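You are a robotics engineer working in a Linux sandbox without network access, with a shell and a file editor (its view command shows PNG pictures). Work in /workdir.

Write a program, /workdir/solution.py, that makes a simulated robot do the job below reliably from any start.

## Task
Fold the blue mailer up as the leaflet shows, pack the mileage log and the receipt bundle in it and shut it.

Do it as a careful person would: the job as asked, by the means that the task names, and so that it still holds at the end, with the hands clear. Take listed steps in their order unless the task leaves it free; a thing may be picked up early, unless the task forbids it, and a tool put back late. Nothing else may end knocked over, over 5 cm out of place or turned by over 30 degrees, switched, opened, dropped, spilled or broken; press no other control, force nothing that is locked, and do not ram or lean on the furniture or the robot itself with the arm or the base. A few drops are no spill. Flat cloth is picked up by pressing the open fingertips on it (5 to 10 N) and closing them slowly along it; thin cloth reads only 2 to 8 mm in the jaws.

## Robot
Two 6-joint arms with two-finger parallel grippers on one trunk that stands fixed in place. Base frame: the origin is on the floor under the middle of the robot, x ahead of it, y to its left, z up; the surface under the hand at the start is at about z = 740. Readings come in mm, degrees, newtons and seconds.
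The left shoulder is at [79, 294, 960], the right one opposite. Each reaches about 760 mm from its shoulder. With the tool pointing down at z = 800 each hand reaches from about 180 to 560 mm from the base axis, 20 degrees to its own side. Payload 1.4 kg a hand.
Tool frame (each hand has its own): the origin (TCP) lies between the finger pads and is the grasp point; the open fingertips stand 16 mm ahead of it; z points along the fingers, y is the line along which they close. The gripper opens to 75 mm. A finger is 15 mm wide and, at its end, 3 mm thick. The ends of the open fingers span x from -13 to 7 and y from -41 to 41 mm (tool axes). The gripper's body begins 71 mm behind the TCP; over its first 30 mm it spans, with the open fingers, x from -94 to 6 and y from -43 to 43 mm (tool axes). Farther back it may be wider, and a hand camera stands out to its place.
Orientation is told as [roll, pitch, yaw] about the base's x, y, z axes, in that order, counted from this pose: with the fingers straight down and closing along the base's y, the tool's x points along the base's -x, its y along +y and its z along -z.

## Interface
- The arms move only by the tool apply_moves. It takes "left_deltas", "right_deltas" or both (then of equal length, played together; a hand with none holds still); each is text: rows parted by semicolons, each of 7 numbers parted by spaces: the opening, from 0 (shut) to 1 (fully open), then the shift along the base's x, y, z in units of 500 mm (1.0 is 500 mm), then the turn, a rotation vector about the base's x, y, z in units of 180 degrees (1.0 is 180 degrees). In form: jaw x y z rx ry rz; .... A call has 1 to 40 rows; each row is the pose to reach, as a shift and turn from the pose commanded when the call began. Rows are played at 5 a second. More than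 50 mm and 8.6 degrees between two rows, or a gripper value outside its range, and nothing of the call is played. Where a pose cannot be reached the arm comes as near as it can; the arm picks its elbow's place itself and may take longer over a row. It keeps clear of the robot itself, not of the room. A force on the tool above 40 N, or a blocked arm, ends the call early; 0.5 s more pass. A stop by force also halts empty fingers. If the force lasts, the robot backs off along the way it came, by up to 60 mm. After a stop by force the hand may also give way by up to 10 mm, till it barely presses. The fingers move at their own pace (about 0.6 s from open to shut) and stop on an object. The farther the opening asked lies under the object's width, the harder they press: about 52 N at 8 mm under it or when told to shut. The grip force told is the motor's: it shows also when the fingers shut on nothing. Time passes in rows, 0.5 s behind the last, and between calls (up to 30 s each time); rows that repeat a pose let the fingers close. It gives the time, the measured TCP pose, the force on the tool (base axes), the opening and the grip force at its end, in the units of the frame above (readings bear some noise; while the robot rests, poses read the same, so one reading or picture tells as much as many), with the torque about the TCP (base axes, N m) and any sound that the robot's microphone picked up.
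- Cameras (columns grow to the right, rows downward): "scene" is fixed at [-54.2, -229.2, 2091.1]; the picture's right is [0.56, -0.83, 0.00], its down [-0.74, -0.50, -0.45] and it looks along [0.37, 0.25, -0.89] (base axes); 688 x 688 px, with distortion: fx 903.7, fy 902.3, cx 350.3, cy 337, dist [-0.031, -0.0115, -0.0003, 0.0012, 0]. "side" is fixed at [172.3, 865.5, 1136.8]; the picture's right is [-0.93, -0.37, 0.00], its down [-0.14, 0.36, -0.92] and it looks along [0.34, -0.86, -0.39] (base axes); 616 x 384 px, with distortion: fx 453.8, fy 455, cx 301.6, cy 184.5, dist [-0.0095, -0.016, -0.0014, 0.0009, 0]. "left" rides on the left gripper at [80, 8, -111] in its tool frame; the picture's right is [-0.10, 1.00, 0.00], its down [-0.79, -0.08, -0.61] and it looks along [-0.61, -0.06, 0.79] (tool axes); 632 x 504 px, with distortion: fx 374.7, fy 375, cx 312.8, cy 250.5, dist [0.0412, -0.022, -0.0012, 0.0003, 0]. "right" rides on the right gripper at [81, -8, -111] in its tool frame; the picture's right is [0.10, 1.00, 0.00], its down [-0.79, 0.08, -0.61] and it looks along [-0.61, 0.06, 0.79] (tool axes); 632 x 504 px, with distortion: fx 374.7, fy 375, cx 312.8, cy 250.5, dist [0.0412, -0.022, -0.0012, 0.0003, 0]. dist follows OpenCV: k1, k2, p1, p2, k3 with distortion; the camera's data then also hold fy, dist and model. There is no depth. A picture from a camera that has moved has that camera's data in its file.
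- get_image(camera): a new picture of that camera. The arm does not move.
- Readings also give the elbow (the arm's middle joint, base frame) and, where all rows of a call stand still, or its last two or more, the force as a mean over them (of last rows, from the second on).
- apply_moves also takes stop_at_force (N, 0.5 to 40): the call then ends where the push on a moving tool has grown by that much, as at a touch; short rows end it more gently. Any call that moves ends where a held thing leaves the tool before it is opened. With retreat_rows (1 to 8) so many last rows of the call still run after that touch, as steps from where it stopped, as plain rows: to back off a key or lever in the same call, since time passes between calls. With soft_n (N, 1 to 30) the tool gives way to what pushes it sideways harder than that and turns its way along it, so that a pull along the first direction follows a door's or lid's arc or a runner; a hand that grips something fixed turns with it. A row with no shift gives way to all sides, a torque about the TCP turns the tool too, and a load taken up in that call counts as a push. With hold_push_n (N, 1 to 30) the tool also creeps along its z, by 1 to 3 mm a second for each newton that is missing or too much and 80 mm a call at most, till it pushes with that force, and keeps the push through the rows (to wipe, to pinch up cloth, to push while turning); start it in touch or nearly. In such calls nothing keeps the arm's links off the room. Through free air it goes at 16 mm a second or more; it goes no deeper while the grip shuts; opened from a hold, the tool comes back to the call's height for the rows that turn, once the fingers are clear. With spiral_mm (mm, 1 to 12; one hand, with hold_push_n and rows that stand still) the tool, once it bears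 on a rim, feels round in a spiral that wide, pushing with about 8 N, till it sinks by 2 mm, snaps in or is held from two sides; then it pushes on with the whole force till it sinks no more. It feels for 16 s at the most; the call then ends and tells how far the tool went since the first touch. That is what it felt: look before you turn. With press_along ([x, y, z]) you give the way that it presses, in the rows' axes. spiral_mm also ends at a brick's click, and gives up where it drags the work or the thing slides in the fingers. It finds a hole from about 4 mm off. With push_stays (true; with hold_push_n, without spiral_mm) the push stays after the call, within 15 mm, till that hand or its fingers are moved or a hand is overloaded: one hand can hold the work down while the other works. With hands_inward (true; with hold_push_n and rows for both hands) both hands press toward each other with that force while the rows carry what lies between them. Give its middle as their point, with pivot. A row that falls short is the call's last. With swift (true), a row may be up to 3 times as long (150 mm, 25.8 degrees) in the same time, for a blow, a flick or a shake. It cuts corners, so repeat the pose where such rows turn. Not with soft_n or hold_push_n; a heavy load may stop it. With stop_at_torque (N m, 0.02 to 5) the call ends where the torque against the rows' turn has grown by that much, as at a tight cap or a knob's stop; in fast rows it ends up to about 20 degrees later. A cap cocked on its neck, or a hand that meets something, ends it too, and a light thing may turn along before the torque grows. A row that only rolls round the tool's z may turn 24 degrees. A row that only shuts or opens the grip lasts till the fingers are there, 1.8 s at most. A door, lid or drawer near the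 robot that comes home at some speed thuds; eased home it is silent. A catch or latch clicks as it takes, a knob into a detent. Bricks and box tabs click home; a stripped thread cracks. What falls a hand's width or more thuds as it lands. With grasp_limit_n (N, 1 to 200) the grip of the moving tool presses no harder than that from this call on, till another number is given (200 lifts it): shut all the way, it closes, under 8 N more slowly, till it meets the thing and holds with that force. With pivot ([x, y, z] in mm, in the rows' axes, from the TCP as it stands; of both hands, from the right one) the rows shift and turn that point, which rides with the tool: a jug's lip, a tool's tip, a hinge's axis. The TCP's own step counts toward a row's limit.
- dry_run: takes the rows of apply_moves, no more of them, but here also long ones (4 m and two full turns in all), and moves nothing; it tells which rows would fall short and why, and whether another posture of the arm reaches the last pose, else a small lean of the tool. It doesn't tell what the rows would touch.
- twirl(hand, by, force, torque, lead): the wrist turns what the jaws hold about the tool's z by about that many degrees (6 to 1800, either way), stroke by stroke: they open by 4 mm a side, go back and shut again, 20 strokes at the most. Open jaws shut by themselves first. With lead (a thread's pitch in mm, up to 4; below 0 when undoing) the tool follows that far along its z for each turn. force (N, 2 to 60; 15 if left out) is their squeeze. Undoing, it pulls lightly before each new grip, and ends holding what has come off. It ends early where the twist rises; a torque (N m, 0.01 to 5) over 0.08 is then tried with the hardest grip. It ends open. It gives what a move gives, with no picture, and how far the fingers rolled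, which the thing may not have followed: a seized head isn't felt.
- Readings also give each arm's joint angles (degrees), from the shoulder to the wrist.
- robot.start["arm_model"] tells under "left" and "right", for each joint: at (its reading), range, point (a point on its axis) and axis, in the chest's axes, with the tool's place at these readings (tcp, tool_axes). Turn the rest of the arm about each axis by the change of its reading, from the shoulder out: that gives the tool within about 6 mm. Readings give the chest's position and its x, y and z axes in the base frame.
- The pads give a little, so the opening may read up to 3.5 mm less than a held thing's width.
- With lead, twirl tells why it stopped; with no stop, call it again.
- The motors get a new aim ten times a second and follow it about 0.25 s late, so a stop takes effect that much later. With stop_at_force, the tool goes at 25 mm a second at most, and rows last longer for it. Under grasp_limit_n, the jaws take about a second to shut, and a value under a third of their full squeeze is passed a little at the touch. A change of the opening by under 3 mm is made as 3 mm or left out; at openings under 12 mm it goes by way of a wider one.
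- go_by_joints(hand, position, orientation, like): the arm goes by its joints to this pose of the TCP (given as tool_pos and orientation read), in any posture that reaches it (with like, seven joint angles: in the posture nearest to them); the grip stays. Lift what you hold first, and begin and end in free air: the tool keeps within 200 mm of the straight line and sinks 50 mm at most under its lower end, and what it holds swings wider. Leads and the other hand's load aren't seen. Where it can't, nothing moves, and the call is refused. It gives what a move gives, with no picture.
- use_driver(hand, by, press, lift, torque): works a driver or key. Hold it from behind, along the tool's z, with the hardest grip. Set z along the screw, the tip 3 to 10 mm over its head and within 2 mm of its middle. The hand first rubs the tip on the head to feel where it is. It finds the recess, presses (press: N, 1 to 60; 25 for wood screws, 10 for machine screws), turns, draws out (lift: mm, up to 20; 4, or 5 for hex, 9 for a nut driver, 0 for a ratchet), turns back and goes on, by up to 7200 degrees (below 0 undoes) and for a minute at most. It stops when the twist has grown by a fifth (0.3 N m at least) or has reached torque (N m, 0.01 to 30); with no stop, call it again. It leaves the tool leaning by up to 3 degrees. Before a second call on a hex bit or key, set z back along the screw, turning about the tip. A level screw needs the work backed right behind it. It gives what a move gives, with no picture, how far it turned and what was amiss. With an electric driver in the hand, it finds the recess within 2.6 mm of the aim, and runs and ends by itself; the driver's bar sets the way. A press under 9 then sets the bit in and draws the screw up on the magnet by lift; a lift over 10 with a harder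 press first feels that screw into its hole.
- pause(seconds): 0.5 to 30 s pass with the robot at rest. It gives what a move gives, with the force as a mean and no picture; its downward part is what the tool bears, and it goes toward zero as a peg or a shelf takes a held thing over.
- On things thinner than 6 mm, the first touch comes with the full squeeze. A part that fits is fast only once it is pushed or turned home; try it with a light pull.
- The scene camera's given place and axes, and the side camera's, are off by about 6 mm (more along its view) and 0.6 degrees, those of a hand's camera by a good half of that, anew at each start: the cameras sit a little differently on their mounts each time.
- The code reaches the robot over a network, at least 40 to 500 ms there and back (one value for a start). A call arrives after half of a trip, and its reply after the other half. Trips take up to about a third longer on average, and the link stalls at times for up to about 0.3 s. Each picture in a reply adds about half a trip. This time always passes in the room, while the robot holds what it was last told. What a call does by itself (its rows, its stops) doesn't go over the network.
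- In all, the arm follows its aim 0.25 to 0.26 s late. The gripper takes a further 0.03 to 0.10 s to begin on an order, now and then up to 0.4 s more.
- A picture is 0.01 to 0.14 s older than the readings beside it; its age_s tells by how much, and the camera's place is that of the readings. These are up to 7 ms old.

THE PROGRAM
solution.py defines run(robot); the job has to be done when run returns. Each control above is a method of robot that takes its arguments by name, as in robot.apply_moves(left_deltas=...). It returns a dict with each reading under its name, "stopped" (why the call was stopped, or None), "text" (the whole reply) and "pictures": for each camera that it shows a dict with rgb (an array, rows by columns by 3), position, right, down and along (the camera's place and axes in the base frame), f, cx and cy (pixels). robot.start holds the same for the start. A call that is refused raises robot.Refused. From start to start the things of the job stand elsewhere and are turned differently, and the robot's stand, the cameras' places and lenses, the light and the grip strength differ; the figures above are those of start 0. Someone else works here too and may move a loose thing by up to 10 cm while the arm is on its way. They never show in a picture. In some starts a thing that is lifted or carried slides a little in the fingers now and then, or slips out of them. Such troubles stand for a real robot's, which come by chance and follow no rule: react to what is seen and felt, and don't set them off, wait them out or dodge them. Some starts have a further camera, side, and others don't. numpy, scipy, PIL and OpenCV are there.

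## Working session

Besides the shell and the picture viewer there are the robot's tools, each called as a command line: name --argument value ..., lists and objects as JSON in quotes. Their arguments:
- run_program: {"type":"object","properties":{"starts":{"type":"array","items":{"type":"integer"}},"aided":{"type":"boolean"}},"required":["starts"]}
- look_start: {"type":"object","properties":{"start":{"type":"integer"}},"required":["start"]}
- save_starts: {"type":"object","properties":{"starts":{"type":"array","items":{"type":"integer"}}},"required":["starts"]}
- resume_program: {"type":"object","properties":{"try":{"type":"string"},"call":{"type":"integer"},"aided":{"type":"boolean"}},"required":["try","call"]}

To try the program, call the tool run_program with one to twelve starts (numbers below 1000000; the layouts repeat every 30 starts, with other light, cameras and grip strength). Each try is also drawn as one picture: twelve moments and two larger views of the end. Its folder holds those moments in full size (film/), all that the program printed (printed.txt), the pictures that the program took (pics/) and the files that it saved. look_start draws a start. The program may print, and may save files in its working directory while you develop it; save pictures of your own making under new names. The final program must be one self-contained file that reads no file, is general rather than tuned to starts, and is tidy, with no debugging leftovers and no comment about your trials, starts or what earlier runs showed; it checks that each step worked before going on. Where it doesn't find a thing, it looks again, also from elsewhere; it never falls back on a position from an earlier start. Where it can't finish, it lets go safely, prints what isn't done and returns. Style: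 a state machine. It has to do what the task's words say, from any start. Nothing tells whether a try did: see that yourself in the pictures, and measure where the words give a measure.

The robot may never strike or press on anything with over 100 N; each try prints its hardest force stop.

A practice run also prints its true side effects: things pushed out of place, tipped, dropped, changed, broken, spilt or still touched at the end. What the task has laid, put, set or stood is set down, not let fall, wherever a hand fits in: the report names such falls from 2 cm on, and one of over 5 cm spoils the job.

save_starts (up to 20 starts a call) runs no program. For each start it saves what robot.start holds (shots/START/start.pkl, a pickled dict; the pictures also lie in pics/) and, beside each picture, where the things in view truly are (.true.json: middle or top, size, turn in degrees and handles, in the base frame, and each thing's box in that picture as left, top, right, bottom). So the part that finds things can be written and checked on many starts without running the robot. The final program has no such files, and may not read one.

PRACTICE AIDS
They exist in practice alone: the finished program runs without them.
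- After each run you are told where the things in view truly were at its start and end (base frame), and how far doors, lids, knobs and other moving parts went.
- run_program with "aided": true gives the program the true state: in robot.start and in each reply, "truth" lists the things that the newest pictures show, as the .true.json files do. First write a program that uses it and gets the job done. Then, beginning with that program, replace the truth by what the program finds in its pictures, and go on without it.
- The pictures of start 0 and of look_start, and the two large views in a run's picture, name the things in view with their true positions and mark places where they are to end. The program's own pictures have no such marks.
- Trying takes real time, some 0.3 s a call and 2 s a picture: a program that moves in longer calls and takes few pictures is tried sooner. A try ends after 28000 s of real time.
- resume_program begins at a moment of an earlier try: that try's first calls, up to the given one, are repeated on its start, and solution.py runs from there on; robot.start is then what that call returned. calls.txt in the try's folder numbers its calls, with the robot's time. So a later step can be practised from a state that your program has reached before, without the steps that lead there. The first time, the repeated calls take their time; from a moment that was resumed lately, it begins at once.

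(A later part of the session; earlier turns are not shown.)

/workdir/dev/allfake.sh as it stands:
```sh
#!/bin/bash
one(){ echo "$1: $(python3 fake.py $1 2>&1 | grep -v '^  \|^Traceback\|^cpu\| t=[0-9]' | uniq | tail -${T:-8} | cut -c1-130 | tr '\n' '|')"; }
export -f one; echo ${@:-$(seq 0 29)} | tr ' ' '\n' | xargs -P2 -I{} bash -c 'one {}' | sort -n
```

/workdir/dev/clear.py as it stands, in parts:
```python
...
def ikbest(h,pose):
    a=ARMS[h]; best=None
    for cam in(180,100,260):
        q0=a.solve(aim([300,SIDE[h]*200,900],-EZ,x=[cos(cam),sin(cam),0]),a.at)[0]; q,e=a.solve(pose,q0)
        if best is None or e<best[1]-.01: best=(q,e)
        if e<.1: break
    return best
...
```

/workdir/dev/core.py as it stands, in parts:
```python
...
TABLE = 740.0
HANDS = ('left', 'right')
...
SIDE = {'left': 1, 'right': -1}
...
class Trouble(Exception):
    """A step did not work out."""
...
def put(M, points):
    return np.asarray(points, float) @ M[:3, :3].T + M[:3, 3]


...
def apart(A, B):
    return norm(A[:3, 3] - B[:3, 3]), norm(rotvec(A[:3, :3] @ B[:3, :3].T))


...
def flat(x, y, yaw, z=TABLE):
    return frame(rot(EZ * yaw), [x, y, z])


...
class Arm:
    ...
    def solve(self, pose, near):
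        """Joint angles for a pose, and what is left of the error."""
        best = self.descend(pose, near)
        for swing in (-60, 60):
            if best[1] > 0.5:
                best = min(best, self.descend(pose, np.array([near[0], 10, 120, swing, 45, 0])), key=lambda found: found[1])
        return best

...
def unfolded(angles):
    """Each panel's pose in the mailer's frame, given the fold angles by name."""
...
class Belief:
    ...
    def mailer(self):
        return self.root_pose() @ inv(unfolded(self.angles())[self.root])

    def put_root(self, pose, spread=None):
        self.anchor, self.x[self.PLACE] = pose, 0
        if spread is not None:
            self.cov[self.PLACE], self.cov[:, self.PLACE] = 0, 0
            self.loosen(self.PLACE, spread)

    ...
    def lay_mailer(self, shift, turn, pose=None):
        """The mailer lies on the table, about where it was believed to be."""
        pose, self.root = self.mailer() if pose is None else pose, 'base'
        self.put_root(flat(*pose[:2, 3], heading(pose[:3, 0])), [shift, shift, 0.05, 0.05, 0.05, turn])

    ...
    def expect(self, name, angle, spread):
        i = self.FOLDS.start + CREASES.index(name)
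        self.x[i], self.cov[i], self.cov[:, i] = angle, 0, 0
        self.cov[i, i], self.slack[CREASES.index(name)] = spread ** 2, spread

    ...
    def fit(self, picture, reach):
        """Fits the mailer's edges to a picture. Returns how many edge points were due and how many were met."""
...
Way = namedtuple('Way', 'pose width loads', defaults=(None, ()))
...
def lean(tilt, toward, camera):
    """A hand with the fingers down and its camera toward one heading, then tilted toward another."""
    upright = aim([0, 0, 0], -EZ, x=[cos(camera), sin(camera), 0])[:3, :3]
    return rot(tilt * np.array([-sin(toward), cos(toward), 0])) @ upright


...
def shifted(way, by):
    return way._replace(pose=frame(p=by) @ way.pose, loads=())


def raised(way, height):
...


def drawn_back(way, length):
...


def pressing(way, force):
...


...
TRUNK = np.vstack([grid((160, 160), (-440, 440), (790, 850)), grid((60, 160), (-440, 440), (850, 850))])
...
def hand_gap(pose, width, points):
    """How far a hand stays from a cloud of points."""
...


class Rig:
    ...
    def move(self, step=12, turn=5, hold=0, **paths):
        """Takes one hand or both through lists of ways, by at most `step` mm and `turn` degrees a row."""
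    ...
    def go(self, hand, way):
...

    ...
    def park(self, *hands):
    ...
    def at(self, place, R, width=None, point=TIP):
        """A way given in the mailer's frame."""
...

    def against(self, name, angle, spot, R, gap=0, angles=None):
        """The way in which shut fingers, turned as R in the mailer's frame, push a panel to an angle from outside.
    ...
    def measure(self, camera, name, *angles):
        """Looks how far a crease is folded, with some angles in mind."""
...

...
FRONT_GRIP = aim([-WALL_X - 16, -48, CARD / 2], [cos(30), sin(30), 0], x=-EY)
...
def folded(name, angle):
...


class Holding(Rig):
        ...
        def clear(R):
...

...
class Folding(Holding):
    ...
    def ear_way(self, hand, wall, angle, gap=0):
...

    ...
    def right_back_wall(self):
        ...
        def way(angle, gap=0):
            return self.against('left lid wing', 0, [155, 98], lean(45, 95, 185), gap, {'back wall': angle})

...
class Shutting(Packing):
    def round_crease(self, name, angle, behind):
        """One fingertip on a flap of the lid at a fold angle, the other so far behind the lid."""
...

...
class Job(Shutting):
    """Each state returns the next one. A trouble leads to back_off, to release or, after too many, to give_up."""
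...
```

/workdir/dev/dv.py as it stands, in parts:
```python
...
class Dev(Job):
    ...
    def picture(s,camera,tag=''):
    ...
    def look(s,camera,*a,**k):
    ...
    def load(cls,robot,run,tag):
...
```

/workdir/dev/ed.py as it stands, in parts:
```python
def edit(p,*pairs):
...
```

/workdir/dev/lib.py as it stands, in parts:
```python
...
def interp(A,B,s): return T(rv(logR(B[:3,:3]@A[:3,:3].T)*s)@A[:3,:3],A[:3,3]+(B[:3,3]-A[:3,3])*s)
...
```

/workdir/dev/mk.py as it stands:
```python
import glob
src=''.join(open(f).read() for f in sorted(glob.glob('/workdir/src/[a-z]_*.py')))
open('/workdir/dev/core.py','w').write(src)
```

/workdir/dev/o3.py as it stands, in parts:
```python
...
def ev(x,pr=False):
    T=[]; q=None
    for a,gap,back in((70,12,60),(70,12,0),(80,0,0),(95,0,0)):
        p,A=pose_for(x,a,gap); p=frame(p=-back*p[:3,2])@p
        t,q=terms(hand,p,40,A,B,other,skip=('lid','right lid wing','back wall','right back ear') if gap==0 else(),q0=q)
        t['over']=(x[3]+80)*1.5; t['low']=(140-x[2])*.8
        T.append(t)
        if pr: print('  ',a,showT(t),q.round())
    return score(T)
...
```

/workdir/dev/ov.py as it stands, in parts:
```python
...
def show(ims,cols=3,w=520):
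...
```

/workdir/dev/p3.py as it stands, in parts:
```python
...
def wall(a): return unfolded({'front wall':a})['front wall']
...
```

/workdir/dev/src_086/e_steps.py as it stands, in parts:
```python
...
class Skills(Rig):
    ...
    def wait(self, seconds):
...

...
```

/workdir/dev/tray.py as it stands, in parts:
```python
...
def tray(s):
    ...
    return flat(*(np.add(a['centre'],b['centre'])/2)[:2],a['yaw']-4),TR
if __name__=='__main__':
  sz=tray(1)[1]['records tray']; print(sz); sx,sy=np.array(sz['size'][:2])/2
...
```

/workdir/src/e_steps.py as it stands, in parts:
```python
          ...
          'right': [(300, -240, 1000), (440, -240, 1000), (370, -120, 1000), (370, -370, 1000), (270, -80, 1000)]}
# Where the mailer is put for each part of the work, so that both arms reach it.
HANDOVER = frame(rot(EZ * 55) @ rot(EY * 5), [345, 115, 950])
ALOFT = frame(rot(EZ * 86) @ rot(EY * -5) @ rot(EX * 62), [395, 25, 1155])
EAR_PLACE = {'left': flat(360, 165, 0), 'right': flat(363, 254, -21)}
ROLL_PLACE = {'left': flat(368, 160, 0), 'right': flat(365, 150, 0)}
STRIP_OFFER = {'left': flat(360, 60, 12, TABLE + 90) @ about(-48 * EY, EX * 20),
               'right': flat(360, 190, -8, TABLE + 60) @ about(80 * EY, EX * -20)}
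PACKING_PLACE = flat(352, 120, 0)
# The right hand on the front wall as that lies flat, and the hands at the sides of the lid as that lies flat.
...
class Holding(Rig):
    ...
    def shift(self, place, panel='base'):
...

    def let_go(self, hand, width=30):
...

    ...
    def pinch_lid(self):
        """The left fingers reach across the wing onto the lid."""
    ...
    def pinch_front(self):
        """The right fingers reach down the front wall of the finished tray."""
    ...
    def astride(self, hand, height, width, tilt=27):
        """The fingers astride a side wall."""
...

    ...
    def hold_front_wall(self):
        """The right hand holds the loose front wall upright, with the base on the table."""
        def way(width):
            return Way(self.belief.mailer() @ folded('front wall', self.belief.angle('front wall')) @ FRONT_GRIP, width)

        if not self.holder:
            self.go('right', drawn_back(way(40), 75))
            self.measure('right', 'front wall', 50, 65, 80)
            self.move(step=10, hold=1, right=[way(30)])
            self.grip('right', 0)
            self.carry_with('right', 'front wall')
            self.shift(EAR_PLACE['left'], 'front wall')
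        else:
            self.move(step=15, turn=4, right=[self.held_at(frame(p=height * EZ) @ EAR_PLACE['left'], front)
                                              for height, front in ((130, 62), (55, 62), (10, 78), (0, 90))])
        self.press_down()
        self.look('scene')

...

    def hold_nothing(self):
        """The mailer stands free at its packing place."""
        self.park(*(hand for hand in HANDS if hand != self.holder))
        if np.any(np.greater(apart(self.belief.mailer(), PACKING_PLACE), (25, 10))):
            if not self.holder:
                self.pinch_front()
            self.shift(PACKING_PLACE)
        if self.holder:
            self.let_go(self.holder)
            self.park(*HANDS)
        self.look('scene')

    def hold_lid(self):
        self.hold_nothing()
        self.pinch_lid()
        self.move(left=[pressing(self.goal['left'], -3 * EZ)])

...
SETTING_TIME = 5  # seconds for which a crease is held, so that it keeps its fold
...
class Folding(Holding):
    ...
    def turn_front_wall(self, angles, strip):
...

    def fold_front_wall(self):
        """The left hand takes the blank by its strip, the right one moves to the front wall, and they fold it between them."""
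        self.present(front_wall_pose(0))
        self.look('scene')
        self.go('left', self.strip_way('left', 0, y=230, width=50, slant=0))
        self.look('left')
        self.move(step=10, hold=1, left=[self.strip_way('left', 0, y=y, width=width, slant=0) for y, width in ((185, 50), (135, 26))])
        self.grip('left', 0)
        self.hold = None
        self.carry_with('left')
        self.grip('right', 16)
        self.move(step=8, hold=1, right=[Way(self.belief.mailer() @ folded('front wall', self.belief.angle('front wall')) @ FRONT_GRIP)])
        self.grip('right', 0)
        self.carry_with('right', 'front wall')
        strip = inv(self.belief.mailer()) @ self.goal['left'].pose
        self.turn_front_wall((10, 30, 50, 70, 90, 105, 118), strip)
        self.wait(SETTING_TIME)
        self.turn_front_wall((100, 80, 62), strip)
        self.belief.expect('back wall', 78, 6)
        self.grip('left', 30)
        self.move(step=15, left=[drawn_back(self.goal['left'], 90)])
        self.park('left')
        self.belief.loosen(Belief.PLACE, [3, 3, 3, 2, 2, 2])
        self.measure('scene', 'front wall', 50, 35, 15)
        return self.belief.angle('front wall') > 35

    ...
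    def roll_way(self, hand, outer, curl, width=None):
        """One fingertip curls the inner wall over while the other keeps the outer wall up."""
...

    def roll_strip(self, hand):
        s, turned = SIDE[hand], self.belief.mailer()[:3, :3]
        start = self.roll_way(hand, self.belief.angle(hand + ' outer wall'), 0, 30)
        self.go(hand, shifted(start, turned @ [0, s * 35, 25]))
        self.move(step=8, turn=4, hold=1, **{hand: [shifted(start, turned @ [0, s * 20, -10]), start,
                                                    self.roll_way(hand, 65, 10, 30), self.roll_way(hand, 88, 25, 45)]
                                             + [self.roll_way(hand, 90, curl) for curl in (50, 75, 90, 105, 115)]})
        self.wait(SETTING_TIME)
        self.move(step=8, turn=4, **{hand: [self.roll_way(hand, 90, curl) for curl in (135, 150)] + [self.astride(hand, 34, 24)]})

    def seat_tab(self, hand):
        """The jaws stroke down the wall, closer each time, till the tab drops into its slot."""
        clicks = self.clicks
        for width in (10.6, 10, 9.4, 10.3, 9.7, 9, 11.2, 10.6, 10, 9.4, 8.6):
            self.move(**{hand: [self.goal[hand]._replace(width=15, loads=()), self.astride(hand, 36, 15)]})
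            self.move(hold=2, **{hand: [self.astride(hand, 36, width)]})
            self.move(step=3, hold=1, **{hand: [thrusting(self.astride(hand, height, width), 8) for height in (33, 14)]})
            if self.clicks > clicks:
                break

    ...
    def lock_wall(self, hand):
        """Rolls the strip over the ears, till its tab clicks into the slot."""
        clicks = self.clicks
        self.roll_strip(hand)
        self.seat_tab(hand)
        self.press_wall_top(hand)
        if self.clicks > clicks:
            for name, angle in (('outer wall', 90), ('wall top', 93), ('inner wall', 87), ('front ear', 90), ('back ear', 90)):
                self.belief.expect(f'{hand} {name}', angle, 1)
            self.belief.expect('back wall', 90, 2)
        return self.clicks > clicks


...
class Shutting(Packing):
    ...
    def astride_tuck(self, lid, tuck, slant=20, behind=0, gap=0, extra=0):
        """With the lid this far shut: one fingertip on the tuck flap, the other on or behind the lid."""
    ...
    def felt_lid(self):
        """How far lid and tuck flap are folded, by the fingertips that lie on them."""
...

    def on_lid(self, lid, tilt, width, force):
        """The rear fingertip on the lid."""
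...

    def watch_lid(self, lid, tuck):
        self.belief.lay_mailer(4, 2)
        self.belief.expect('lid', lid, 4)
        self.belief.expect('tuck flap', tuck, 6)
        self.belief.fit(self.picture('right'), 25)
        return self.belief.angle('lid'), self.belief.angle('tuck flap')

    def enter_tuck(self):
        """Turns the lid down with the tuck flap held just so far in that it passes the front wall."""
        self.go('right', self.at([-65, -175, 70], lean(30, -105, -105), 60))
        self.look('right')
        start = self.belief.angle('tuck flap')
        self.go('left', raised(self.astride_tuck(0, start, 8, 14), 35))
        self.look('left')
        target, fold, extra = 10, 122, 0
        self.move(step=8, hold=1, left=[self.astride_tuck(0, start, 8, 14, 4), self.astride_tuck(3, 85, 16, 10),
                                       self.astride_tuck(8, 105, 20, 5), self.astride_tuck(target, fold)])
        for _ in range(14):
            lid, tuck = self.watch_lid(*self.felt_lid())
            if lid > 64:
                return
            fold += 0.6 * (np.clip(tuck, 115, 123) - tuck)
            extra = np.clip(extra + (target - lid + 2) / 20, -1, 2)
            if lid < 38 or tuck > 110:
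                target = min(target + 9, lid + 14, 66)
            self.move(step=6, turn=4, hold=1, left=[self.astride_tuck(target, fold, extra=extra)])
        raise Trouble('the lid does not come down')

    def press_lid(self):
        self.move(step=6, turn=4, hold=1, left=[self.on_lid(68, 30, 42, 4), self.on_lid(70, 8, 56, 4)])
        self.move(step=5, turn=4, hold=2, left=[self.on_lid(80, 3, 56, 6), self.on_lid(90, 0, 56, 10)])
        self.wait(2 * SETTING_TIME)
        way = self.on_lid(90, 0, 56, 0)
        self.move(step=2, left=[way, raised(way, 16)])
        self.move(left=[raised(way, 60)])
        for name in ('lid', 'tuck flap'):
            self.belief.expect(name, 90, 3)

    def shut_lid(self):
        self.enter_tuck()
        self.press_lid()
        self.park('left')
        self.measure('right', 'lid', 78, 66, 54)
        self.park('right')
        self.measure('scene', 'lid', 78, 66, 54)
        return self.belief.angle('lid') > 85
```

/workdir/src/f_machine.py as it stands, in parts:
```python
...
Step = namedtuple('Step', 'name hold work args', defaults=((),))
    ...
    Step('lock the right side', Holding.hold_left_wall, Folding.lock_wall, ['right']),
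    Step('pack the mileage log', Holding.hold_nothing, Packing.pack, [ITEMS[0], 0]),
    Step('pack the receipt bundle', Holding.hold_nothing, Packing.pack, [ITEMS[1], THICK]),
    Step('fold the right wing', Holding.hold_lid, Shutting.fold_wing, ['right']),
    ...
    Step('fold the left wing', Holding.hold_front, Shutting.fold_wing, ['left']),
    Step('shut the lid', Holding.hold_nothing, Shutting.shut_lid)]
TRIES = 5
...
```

```bash
cd /workdir/dev; cat ed.py; python3 - <<'E'
from ed import edit
edit('e_steps.py',
("EAR_PLACE = {'left': flat(360, 165, 0),","EAR_PLACE = {'left': flat(355, 238, 13),"),
("ROLL_PLACE = {'left': flat(368, 160, 0),","ROLL_PLACE = {'left': flat(368, 242, 0),"),
("flat(360, 60, 12, TABLE + 90)","flat(360, 110, 12, TABLE + 90)"),
("PACKING_PLACE = flat(352, 120, 0)","PACKING_PLACE = flat(352, 140, 0)\nSHUTTING_PLACE = flat(392, 135, -4)"),
("# Where the mailer is put for each part of the work, so that both arms reach it.","# Where the mailer is put for each part of the work, so that both arms reach it and it is clear of the tray."),
(("    def hold_nothing(self):","    def hold_lid"),'''    def stand_at(self, place):
        self.park(*(hand for hand in HANDS if hand != self.holder))
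        if np.any(np.greater(apart(self.belief.mailer(), place), (25, 10))):
            if not self.holder:
                self.pinch_front()
            self.shift(place)
        if self.holder:
            self.let_go(self.holder)
            self.park(*HANDS)
        self.look('scene')

    def stand_to_pack(self):
        self.stand_at(PACKING_PLACE)

    def stand_to_shut(self):
        self.stand_at(SHUTTING_PLACE)

'''),
("        self.hold_nothing()\n        self.pinch_lid()","        self.stand_to_pack()\n        self.pinch_lid()"),
("        self.hold_nothing()\n        self.pinch_front()","        self.stand_to_pack()\n        self.pinch_front()"),
("(10, 30, 50, 70, 90, 105, 118), strip)","(10, 30, 50, 70, 90, 106), strip)"),
("self.turn_front_wall((100, 80, 62), strip)","self.turn_front_wall((80, 56), strip)"),
("self.measure('scene', 'front wall', 50, 35, 15)\n        return self.belief.angle('front wall') > 35","self.measure('scene', 'front wall', 45, 30, 10)\n        return self.belief.angle('front wall') > 35"),
("((130, 62), (55, 62), (10, 78), (0, 90))","((130, 56), (55, 56), (10, 78), (0, 90))"),
(("    def roll_strip(self, hand):","    def seat_tab"),'''    def expect_strip(self, hand, angles, spread):
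        for name, angle in zip(('outer wall', 'wall top', 'inner wall'), angles):
            self.belief.expect(f'{hand} {name}', angle, spread)

    def roll_strip(self, hand):
        def approach(off):
            outer, top, inner = (self.belief.angle(f'{hand} {name}') for name in ('outer wall', 'wall top', 'inner wall'))
            way = self.roll_way(hand, outer, top + inner, 30 if top + inner < 25 else None)
            off = np.multiply(off, [1, SIDE[hand], 1]) + [0, 0, np.interp(top + inner, [25, 75], [0, 22])]
            return shifted(way, self.belief.mailer()[:3, :3] @ off), way, top + inner

        self.go(hand, approach([0, 35, 25])[0])
        if approach([0, 0, 0])[2] > 25:
            self.look(hand)
        near, start, curled = approach([0, 20, -10])
        stages = [(65, 10, 30), (88, 25, 45)] + [(90, curl) for curl in (50, 75, 90, 105)]
        self.move(step=8, turn=4, hold=1, **{hand: [near, start] + [self.roll_way(hand, *stage) for stage in stages if stage[1] > curled]
                                             + [self.roll_way(hand, 90, max(115, curled))]})
        self.expect_strip(hand, (48, 52, 52), 8)
        self.wait(SETTING_TIME)
        self.move(step=8, turn=4, **{hand: [self.roll_way(hand, 90, curl) for curl in (135, 150)] + [self.astride(hand, 34, 24)]})

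'''),
("""            for name, angle in (('outer wall', 90), ('wall top', 93), ('inner wall', 87), ('front ear', 90), ('back ear', 90)):
                self.belief.expect(f'{hand} {name}', angle, 1)
            self.belief.expect('back wall', 90, 2)
""","""            self.expect_strip(hand, (90, 93, 87), 1)
            for name in (hand + ' front ear', hand + ' back ear', 'back wall'):
                self.belief.expect(name, 90, 1.5)
"""),
(("    def watch_lid(self, lid, tuck):","    def press_lid"),'''    def watch_lid(self, lid, tuck):
        """Returns the angles as seen. The belief is left with those that they would spring back to."""
        self.belief.lay_mailer(4, 2)
        self.belief.expect('lid', lid, 4)
        self.belief.expect('tuck flap', tuck, 6)
        self.belief.fit(self.picture('right'), 25)
        lid, tuck = self.belief.angle('lid'), self.belief.angle('tuck flap')
        self.belief.expect('lid', 0.6 * lid, 10)
        self.belief.expect('tuck flap', 75, 8)
        return lid, tuck

    def view_lid(self):
        self.go('right', self.at([-65, -175, 70], lean(30, -105, -105), 60))
        self.measure('right', 'lid', 0, 20, 35, 50, 65, 78, 90)
        return self.belief.angle('lid')

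    def enter_tuck(self):
        """Turns the lid down with the tuck flap held just so far in that it passes the front wall."""
        self.go('left', drawn_back(self.astride_tuck(self.belief.angle('lid'), self.belief.angle('tuck flap'), 8, 14), 35))
        self.look('left')
        lid, tuck = self.belief.angle('lid'), self.belief.angle('tuck flap')
        target, fold, extra = min(lid + 10, 40), 122, 0
        self.move(step=8, hold=1, left=[self.astride_tuck(lid, tuck, 8, 14, 4), self.astride_tuck(min(lid + 3, 45), 85, 16, 10),
                                       self.astride_tuck(target - 2, 105, 20, 5), self.astride_tuck(target, fold)])
        for _ in range(14):
            lid, tuck = self.watch_lid(*self.felt_lid())
            if lid > 64:
                return
            fold += 0.6 * (np.clip(tuck, 115, 123) - tuck)
            extra = np.clip(extra + (target - lid + 2) / 20, -1, 2)
            if lid < 38 or tuck > 110:
                target = min(target + 9, lid + 14, 66)
            self.move(step=6, turn=4, hold=1, left=[self.astride_tuck(target, fold, extra=extra)])
        raise Trouble('the lid does not come down')

'''),
(("    def shut_lid(self):","        return self.belief.angle('lid') > 85"),'''    def shut_lid(self):
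        """A lid that stays more than two thirds shut has its tuck flap inside, and needs only pressing."""
        if self.view_lid() < 62:
            self.enter_tuck()
        else:
            self.go('left', raised(self.on_lid(68, 30, 42, 0), 30))
        self.press_lid()
        self.park('left')
        shut = self.view_lid() > 85
        self.park('right')
'''),
("        return self.belief.angle('lid') > 85","        return shut"),
)
edit('f_machine.py',
("Step('pack the mileage log', Holding.hold_nothing","Step('pack the mileage log', Holding.stand_to_pack"),
("Step('pack the receipt bundle', Holding.hold_nothing","Step('pack the receipt bundle', Holding.stand_to_pack"),
("Step('shut the lid', Holding.hold_nothing","Step('shut the lid', Holding.stand_to_shut"))
E
python3 mk.py; export MARG=fw,lears,lraise,rbw,llock,rears,rraise,rlock,log,bundle,rwing,tuck,lwing,shut; python3 fake.py 21 | grep -v '^  ' | uniq | cut -c1-250 | grep -v 'LEAFLET press_down\|LEAFLET raise_strip'
```

```text
def edit(p,*pairs):
    p='/workdir/src/'+p; s=open(p).read()
    for a,b in pairs:
        if isinstance(a,tuple):
            assert s.count(a[0])==1,(p,a,s.count(a[0])); i=s.index(a[0]); j=s.index(a[1],i) if a[1] else len(s); s=s[:i]+b+s[j:]
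        else:
            assert s.count(a)==1,(p,a,s.count(a)); s=s.replace(a,b)
    open(p,'w').write(s)
LEAFLET lift_blank left -5
LEAFLET lift_blank left 0
LEAFLET lift_blank left 5
bw t=123  R [-26.   -0.    1.5] q[ 49   2 121  -3  94 -55]: b=-2f fw=-3b lfe=-2f gap 232
fw t=154  R [-55.4 -48.   14.8] q[ 19   6 143 -49  34 -53]: fw=-2f rfe=4f gap 399
TRUNK fold_ear left 16
TRUNK fold_ear left 20
TRUNK fold_ear left 16
TRUNK fold_ear left 20
TRUNK fold_ear left 16
TRUNK fold_ear left 20
TRUNK fold_ear left 12
TRUNK fold_ear left 20
TRUNK fold_ear left 16
TRUNK fold_ear left 12
TRUNK fold_ear left 16
TRUNK fold_ear left 12
TRUNK fold_ear left 8
TRUNK fold_ear left 12
TRUNK fold_ear left 8
TRUNK fold_ear left 12
TRUNK fold_ear left 8
TRUNK fold_ear left 12
TRUNK fold_ear left 16
TRUNK fold_ear left 20
TRUNK fold_ear left 12
TRUNK fold_ear left 8
TRUNK fold_ear left 4
TRUNK fold_ear left 0
TRUNK fold_ear left 4
TRUNK fold_ear left 8
TRUNK fold_ear left 16
lears t=199  R [-46.5 -48.   17.5] q[ 58  62  68  36  71 -41]: fw=-2f rfe=4f gap 89
lraise t=225  L [-43.3  87.7 126.3] q[ -8  -6 133  33  85  -7]:   R [-46.2 -48.   17.5] q[ 59  62  67  33  76 -27]: fw=-3f rfe=4f gap 39
!! rbw work work>work>right_back_wall>go call 6 snap 1
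TROUBLE t=225  L [-43.3  87.7 126.3] q[ -8  -6 133  33  85  -7]:   R [-46.2 -48.   17.5] q[ 59  62  67  33  76 -27]: fw=-3f rfe=4f gap 39
Trouble in trying to right the back wall: the left hand finds no clear way to [457. 383. 886.]
!! rbw work work>work>right_back_wall>go call 6 snap 1
TROUBLE t=228  R [-46.2 -48.   17.5] q[ 59  62  67  33  76 -27]: fw=-3f rfe=4f gap 86
Trouble in trying to right the back wall: the left hand finds no clear way to [457. 383. 886.]
!! rbw work work>work>right_back_wall>go call 6 snap 1
TROUBLE t=229  R [-46.2 -48.   17.5] q[ 59  62  67  33  76 -27]: fw=-3f rfe=4f gap 86
Trouble in trying to right the back wall: the left hand finds no clear way to [457. 383. 886.]
!! rbw work work>work>right_back_wall>go call 6 snap 1
TROUBLE t=230  R [-46.2 -48.   17.5] q[ 59  62  67  33  76 -27]: fw=-3f rfe=4f gap 86
Trouble in trying to right the back wall: the left hand finds no clear way to [457. 383. 886.]
!! rbw work work>work>right_back_wall>go call 6 snap 1
TROUBLE t=231  R [-46.2 -48.   17.5] q[ 59  62  67  33  76 -27]: fw=-3f rfe=4f gap 86
Trouble in trying to right the back wall: the left hand finds no clear way to [457. 383. 886.]
Not done: right the back wall, lock the left side, turn in the right ears, raise the right side, lock the right side, pack the mileage log, pack the receipt bundle, fold the right wing, fold the tuck flap, fold the left wing, shut the lid
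cpu 7.6
lears fold_ear l m10(j5) e108
```

```bash
cd /workdir/dev; cat > sc2.py <<'E'
from core import *
import clear,pickle,core
class R:
    start=pickle.load(open('/workdir/shots/21/start.pkl','rb'))
g=Job(R); g.belief.expect('front wall',89,1); g.belief.expect('back wall',78,1)
def test(ways,h='left'):
    q=clear.ikbest(h,ways[0].pose)[0]; m=(99,0); t=99; e=999
    for w in ways:
        q,err=g.arms[h].solve(w.pose,q); L=g.arms[h].limits; mm=np.minimum(q-L[:,0],L[:,1]-q)
        m=min(m,(mm.min()-(err>1)*9,mm.argmin())); t=min(t,hand_gap(w.pose,w.width or 0,TRUNK)); e=min(e,q[2])
    return f'm{m[0]:.0f}(j{m[1]}) t{t:.0f} e{e:.0f}'
if __name__=='__main__':
  for x in (355,370,385):
    for y,a in ((238,0),(238,4),(238,8),(238,12),(225,4),(225,8),(165,0)):
        P=flat(x,y,a); g.belief.put_root(P); o=f'{x} {y} {a}: '
        for wall in ('back','front'):
            o+=wall+' '+test([drawn_back(g.ear_way('left',wall,-30 if wall=='back' else 0,10),35)]+[g.ear_way('left',wall,k) for k in range(0,152,15)])+' | '
        o+='hold '+test([Way(P@folded('front wall',90)@FRONT_GRIP)],'right')
        o+=' | rbw '+test([drawn_back(g.against('left lid wing', 0, [155, 98], lean(45, 95, 185), 12, {'back wall': 74}),45)]+[g.against('left lid wing', 0, [155, 98], lean(45, 95, 185), 0, {'back wall': b}) for b in (74,100)])
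        o+=' | roll '+test([g.roll_way('left',40,0,30)]+[g.roll_way('left',90,c) for c in (25,75,115,150)]+[g.astride('left',h,10) for h in (36,14)])
        print(o,put(P,[(-41,-198,0),(41,-198,0)])[:,:2].round().ravel())
E
python3 sc2.py
```

```text
355 238 0: back m24(j2) t33 e107 | front m-9(j5) t49 e121 | hold m62(j1) t90 e71 | rbw m-9(j3) t90 e52 | roll m25(j2) t24 e114 [314.  40. 396.  40.]
355 238 4: back m20(j2) t28 e112 | front m-9(j5) t41 e125 | hold m61(j3) t90 e70 | rbw m5(j3) t90 e61 | roll m23(j2) t18 e120 [328.  38. 410.  43.]
355 238 8: back m17(j2) t23 e118 | front m2(j5) t29 e129 | hold m58(j3) t90 e69 | rbw m11(j3) t90 e69 | roll m22(j2) t0 e126 [342.  36. 423.  48.]
355 238 12: back m13(j2) t17 e123 | front m8(j5) t14 e133 | hold m56(j3) t88 e67 | rbw m15(j3) t81 e76 | roll m21(j2) t-8 e132 [356.  36. 436.  53.]
355 225 4: back m18(j2) t28 e115 | front m1(j5) t37 e127 | hold m63(j3) t90 e75 | rbw m8(j3) t90 e65 | roll m23(j2) t13 e123 [328.  25. 410.  30.]
355 225 8: back m15(j2) t21 e120 | front m6(j5) t22 e131 | hold m60(j3) t90 e74 | rbw m13(j3) t90 e72 | roll m22(j2) t3 e129 [342.  23. 423.  35.]
355 165 0: back m17(j2) t35 e121 | front m12(j5) t36 e130 | hold m72(j4) t90 e95 | rbw m15(j3) t90 e71 | roll m25(j2) t24 e131 [314. -33. 396. -33.]
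370 238 0: back m27(j2) t43 e103 | front m-9(j5) t63 e117 | hold m60(j1) t90 e68 | rbw m-9(j3) t90 e42 | roll m28(j2) t34 e112 [329.  40. 411.  40.]
370 238 4: back m23(j2) t38 e109 | front m-9(j5) t52 e121 | hold m58(j3) t90 e66 | rbw m3(j3) t90 e54 | roll m27(j2) t28 e118 [343.  38. 425.  43.]
370 238 8: back m20(j2) t33 e115 | front m4(j5) t37 e126 | hold m56(j3) t90 e64 | rbw m9(j3) t90 e63 | roll m26(j2) t13 e124 [357.  36. 438.  48.]
370 238 12: back m16(j2) t27 e120 | front m9(j5) t22 e130 | hold m53(j3) t90 e62 | rbw m14(j3) t90 e71 | roll m25(j2) t4 e130 [371.  36. 451.  53.]
370 225 4: back m21(j2) t39 e112 | front m2(j5) t48 e123 | hold m60(j3) t90 e71 | rbw m6(j3) t90 e58 | roll m27(j2) t26 e121 [343.  25. 425.  30.]
370 225 8: back m18(j2) t32 e117 | front m7(j5) t30 e127 | hold m58(j3) t90 e70 | rbw m12(j3) t90 e67 | roll m26(j2) t11 e127 [357.  23. 438.  35.]
370 165 0: back m20(j2) t45 e117 | front m13(j5) t45 e126 | hold m70(j3) t90 e92 | rbw m13(j3) t90 e64 | roll m28(j2) t34 e129 [329. -33. 411. -33.]
385 238 0: back m30(j2) t54 e100 | front m-9(j5) t72 e113 | hold m58(j1) t90 e63 | rbw m-9(j3) t90 e17 | roll m32(j2) t44 e110 [344.  40. 426.  40.]
385 238 4: back m26(j2) t48 e106 | front m0(j5) t59 e118 | hold m56(j3) t90 e62 | rbw m-9(j3) t90 e45 | roll m30(j2) t35 e116 [358.  38. 440.  43.]
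385 238 8: back m23(j2) t43 e112 | front m5(j5) t49 e122 | hold m53(j3) t90 e60 | rbw m6(j3) t90 e56 | roll m29(j2) t25 e122 [372.  36. 453.  48.]
385 238 12: back m19(j2) t37 e117 | front m11(j5) t29 e127 | hold m50(j3) t90 e57 | rbw m12(j3) t90 e65 | roll m28(j2) t12 e128 [386.  36. 466.  53.]
385 225 4: back m25(j2) t50 e108 | front m3(j5) t60 e120 | hold m58(j3) t90 e67 | rbw m3(j3) t90 e50 | roll m30(j2) t36 e119 [358.  25. 440.  30.]
385 225 8: back m21(j2) t43 e114 | front m9(j5) t42 e124 | hold m55(j3) t90 e65 | rbw m9(j3) t90 e60 | roll m29(j2) t19 e125 [372.  23. 453.  35.]
385 165 0: back m23(j2) t55 e113 | front m13(j5) t58 e122 | hold m68(j3) t90 e88 | rbw m10(j3) t90 e57 | roll m32(j2) t45 e126 [344. -33. 426. -33.]
```

```bash
cd /workdir/dev; cat > sc3.py <<'E'
from sc2 import *
for P in (flat(368,160,0),flat(370,238,4)):
  g.belief.put_root(P)
  for L in ((45,95,185),(35,95,185),(55,95,185),(45,95,170),(45,95,200),(45,102,190),(55,100,190)):
    W=[drawn_back(g.against('left lid wing', 0, [155, 98], lean(*L), 12, {'back wall': 74}),45)]+[g.against('left lid wing', 0, [155, 98], lean(*L), 0, {'back wall': b}) for b in (74,87,100)]
    print(L,test(W),[clear.show('',inv(P)@w.pose,0,{'back wall':b,'front wall':90},20) for w,b in zip(W[1:],(74,87,100))],[put(inv(P@unfolded({'back wall':b})['lid'])@w.pose,TIP).round() for w,b in zip(W[1:],(74,87,100))][::2])
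E
python3 sc3.py
```

```text
(45, 95, 185) m14(j3) t90 e66 [': l=17f llw=-0f', ': l=18f llw=-0f', ': l=17f llw=0f'] [array([155.,  98., -11.]), array([155.,  98.,  -5.])]
(35, 95, 185) m17(j3) t90 e68 [': l=17f llw=-0f', ': l=17f llw=0f', ': l=19f llw=0f'] [array([155.,  98., -11.]), array([155.,  98.,  -5.])]
(55, 95, 185) m8(j3) t90 e62 [': l=17f llw=-0f', ': l=18f llw=0f', ': l=19f llw=0f'] [array([155.,  98., -11.]), array([155.,  98.,  -6.])]
(45, 95, 170) m14(j3) t90 e66 [': l=19f llw=-0f', ': l=19f llw=0f', ': l=19f llw=0f'] [array([155.,  98., -14.]), array([155.,  98.,  -5.])]
(45, 95, 200) m15(j3) t90 e67 [': l=16f llw=-0f', ': l=14f llw=0f', ': l=16f llw=0f'] [array([155.,  98., -11.]), array([155.,  98.,  -7.])]
(45, 102, 190) m25(j3) t90 e77 [': l=15f llw=-0f', ': l=17f llw=-0f', ': l=16f llw=0f'] [array([155.,  98., -14.]), array([155.,  98.,  -7.])]
(55, 100, 190) m18(j3) t90 e72 [': l=17f llw=-1f', ': l=16f llw=-0f', ': l=18f llw=0f'] [array([155.,  98., -13.]), array([155.,  98.,  -8.])]
(45, 95, 185) m3(j3) t90 e54 [': l=17f llw=-0f', ': l=18f llw=-0f', ': l=17f llw=0f'] [array([155.,  98., -11.]), array([155.,  98.,  -5.])]
(35, 95, 185) m9(j3) t90 e60 [': l=17f llw=-0f', ': l=17f llw=0f', ': l=19f llw=0f'] [array([155.,  98., -11.]), array([155.,  98.,  -5.])]
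(55, 95, 185) m-9(j3) t90 e44 [': l=17f llw=-0f', ': l=18f llw=0f', ': l=19f llw=0f'] [array([155.,  98., -11.]), array([155.,  98.,  -6.])]
(45, 95, 170) m3(j3) t90 e55 [': l=19f llw=-0f', ': l=19f llw=0f', ': l=19f llw=0f'] [array([155.,  98., -14.]), array([155.,  98.,  -5.])]
(45, 95, 200) m3(j3) t90 e54 [': l=16f llw=-0f', ': l=14f llw=0f', ': l=16f llw=0f'] [array([155.,  98., -11.]), array([155.,  98.,  -7.])]
(45, 102, 190) m13(j3) t90 e66 [': l=15f llw=-0f', ': l=17f llw=-0f', ': l=16f llw=0f'] [array([155.,  98., -14.]), array([155.,  98.,  -7.])]
(55, 100, 190) m3(j3) t90 e57 [': l=17f llw=-1f', ': l=16f llw=-0f', ': l=18f llw=0f'] [array([155.,  98., -13.]), array([155.,  98.,  -8.])]
```

```bash
cd /workdir/dev; python3 - <<'E'
from ed import edit
edit('e_steps.py',
("flat(355, 238, 13)","flat(372, 238, 10)"),
("flat(368, 242, 0)","flat(370, 238, 4)"),
("lean(45, 95, 185)","lean(38, 101, 192)"))
E
python3 mk.py; export MARG=fw,lears,lraise,rbw,llock,rears,rraise,rlock,log,bundle,rwing,tuck,lwing,shut; python3 fake.py 21 | grep -v '^  ' | uniq | cut -c1-250 | grep -v 'LEAFLET press_down\|LEAFLET raise_strip'
```

```text
LEAFLET lift_blank left -5
LEAFLET lift_blank left 0
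LEAFLET lift_blank left 5
bw t=123  R [-26.   -0.    1.5] q[ 49   2 121  -3  94 -55]: b=-2f fw=-3b lfe=-2f gap 232
fw t=154  R [-55.4 -48.   14.8] q[ 19   6 143 -49  34 -53]: fw=-2f rfe=4f gap 399
lears t=199  R [-46.5 -48.   17.5] q[ 57  64  65  37  71 -39]: fw=-2f rfe=4f gap 89
lraise t=226  L [-43.3  87.7 126.3] q[ -7  -8 135  33  87  -2]:   R [-46.2 -48.   17.5] q[ 58  63  67  34  73 -32]: fw=-3f rfe=4f gap 39
rbw t=235  L [ 28.7 134.3 157.1] q[-30  34  86  72  53 -17]:   R [-46.2 -48.   17.5] q[ 58  63  67  34  73 -32]: fw=-3f rfe=4f gap 81
llock t=320  L [-24.  78.  74.] q[ -7   5 136  22  89  25]:   R [-46.2 -48.   17.5] q[ 58  63  67  34  73 -32]: fw=-3f rfe=4f gap 34
rears t=380  L [-20.8  79.9  25. ] q[ -8  21 133  14  81 -28]: l=0f lfe=-2f llw=-0f low=-5f lwt=-5f liw=-5f gap 608
rraise t=408  L [-20.8  79.9  25. ] q[ 15  17 139  10  95  14]: l=0f lfe=-2f llw=-0f low=-5f lwt=-5f liw=-5f  R [-43.4 -87.7 126.3] q[ 56  34  82  51 105  54]:  gap 87
rlock t=514  L [-20.8  79.9  25. ] q[ 15  17 139  10  95  14]: l=0f lfe=-2f llw=-0f low=-5f lwt=-5f liw=-5f  R [-24. -78.  74.] q[ 53  40  84  45 103  80]:  gap 61
log t=560 gap 555
bundle t=590 gap 556
rwing t=629  L [46.5 50.  93. ] q[-11  42 106  46  42  72]: l=-2f llw=-2f  R [  35.9 -122.7  118.7] q[ 27  28 119 -16  34 -36]:  gap 137
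tuck t=648  L [46.5 50.  93. ] q[-11  42 106  46  42  72]: l=-2f llw=-2f  R [ 40.6 -40.7 216.3] q[ 45  45  47  62  66 -40]:  gap 80
lwing t=698  L [ 35.9 115.8 130.8] q[-22  41  98  67  43  57]:   R [-46.5 -42.   11. ] q[ 57  57  75  40  82 -32]: fw=-2f rlw=3b gap 40
shut t=763 gap 553
The mailer is folded, packed and shut.
cpu 7.0
lears fold_ear l m8(j5) e108 | log pack r m37(j3) e53 | bundle pack r m37(j3) e53 | tuck push_round r m12(j3) e19 | tuck push_flap r m13(j3) e20 | tuck fold_tuck r m26(j3) e47 | shut enter_tuck l m5(j3) e66
```

```bash
cd /workdir/dev; cat > sc4.py <<'E'
from sc2 import *
for n in ('back wall','front wall'): g.belief.expect(n,90,1)
for x,y,a in ((352,120,0),(380,135,0),(380,135,5),(390,135,0),(390,135,5),(390,135,10),(400,135,5),(380,120,0)):
    g.belief.put_root(flat(x,y,a)); o=f'{x} {y} {a} '
    o+='begin '+test([drawn_back(g.astride_tuck(0,45,8,14),35),g.astride_tuck(0,45,8,14,4),g.astride_tuck(10,122)])
    o+=' raised '+test([raised(g.astride_tuck(0,45,8,14),35)])
    g.belief.put_root(flat(x-22,y+13,a+4))
    o+=' | end '+test([g.astride_tuck(l,122) for l in (30,50,66)])+' press '+test([g.on_lid(68, 30, 42, 4), g.on_lid(70, 8, 56, 4),g.on_lid(90, 0, 56, 10)])
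    g.belief.put_root(flat(x,y,a))
    o+=' | view '+test([g.at([-65, -175, 70], lean(30, -105, -105), 60)],'right')+' front '+test([g.at([-WALL_X, -42, 19], lean(15, -90, -90), 20)],'right')
    print(o)
for x,y,a in ((352,120,0),(342,134,0),(342,134,-6),(342,134,6),(335,138,0)):
    g.belief.put_root(flat(x,y,a)); o=f'{x} {y} {a} '
    for h,n in (('right','tuck flap'),('right','right lid wing'),('left','left lid wing')):
        o+=f' | {n} '+test([drawn_back(g.round_crease(n,-25,0),50)]+[g.round_crease(n,k,14) for k in range(0,100 if 'tuck' in n else 150,20)],h)
    print(o)
E
python3 sc4.py
```

```text
352 120 0 begin m13(j3) t90 e81 raised m13(j3) t90 e80 | end m2(j2) t30 e135 press m13(j2) t43 e140 | view m41(j2) t55 e134 front m54(j3) t90 e87
380 135 0 begin m8(j3) t90 e71 raised m9(j3) t90 e71 | end m4(j2) t43 e130 press m16(j2) t60 e135 | view m48(j2) t74 e127 front m48(j3) t90 e75
380 135 5 begin m12(j3) t90 e75 raised m12(j3) t90 e75 | end m6(j2) t45 e131 press m16(j2) t57 e136 | view m52(j2) t87 e123 front m47(j3) t90 e75
390 135 0 begin m7(j3) t90 e67 raised m7(j3) t90 e67 | end m6(j2) t50 e128 press m18(j2) t65 e132 | view m50(j2) t79 e125 front m47(j3) t90 e73
390 135 5 begin m10(j3) t90 e72 raised m11(j3) t90 e71 | end m7(j2) t52 e129 press m18(j2) t62 e134 | view m54(j2) t90 e121 front m46(j3) t90 e72
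390 135 10 begin m14(j3) t90 e76 raised m14(j3) t90 e75 | end m9(j2) t53 e130 press m19(j2) t60 e135 | view m59(j2) t90 e116 front m44(j3) t90 e72
400 135 5 begin m9(j3) t90 e68 raised m9(j3) t90 e67 | end m9(j2) t58 e127 press m20(j2) t68 e131 | view m56(j2) t90 e119 front m44(j3) t90 e69
380 120 0 begin m9(j3) t90 e70 raised m9(j3) t90 e70 | end m6(j2) t43 e129 press m18(j2) t59 e134 | view m46(j2) t72 e129 front m50(j3) t90 e80
352 120 0  | tuck flap m25(j3) t90 e50 | right lid wing m27(j4) t90 e116 | left lid wing m21(j3) t90 e94
342 134 0  | tuck flap m26(j3) t90 e50 | right lid wing m28(j4) t90 e117 | left lid wing m19(j3) t90 e95
342 134 -6  | tuck flap m32(j3) t90 e59 | right lid wing m33(j4) t90 e123 | left lid wing m11(j3) t90 e84
342 134 6  | tuck flap m17(j3) t90 e36 | right lid wing m24(j4) t90 e108 | left lid wing m26(j3) t90 e105
335 138 0  | tuck flap m27(j3) t90 e51 | right lid wing m29(j4) t90 e118 | left lid wing m19(j3) t90 e96
```

```bash
cd /workdir/dev; python3 - <<'E'
from ed import edit
edit('e_steps.py',
("flat(352, 140, 0)","flat(343, 134, -3)"),
("flat(392, 135, -4)","flat(395, 138, 9)"),
("place), (25, 10)","place), (16, 7)"))
E
python3 mk.py; export MARG=fw,lears,lraise,rbw,llock,rears,rraise,rlock,log,bundle,rwing,tuck,lwing,shut; python3 fake.py 21 | grep -v '^  \| t=' | uniq | cut -c1-350 | grep -v 'LEAFLET press_down\|LEAFLET raise_strip'; unset MARG;  ./allfake.sh 2>&1 | tr '|' '\n' | grep -v 'LEAFLET\|LIMIT' | sort | uniq -c | sort -rn | head -20
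```

```text
LEAFLET lift_blank left -5
LEAFLET lift_blank left 0
LEAFLET lift_blank left 5
The mailer is folded, packed and shut.
cpu 7.0
lears fold_ear l m8(j5) e108 | tuck push_round r m16(j3) e47 | tuck push_flap r m30(j3) e54
     30 The mailer is folded, packed and shut.
     30 
```

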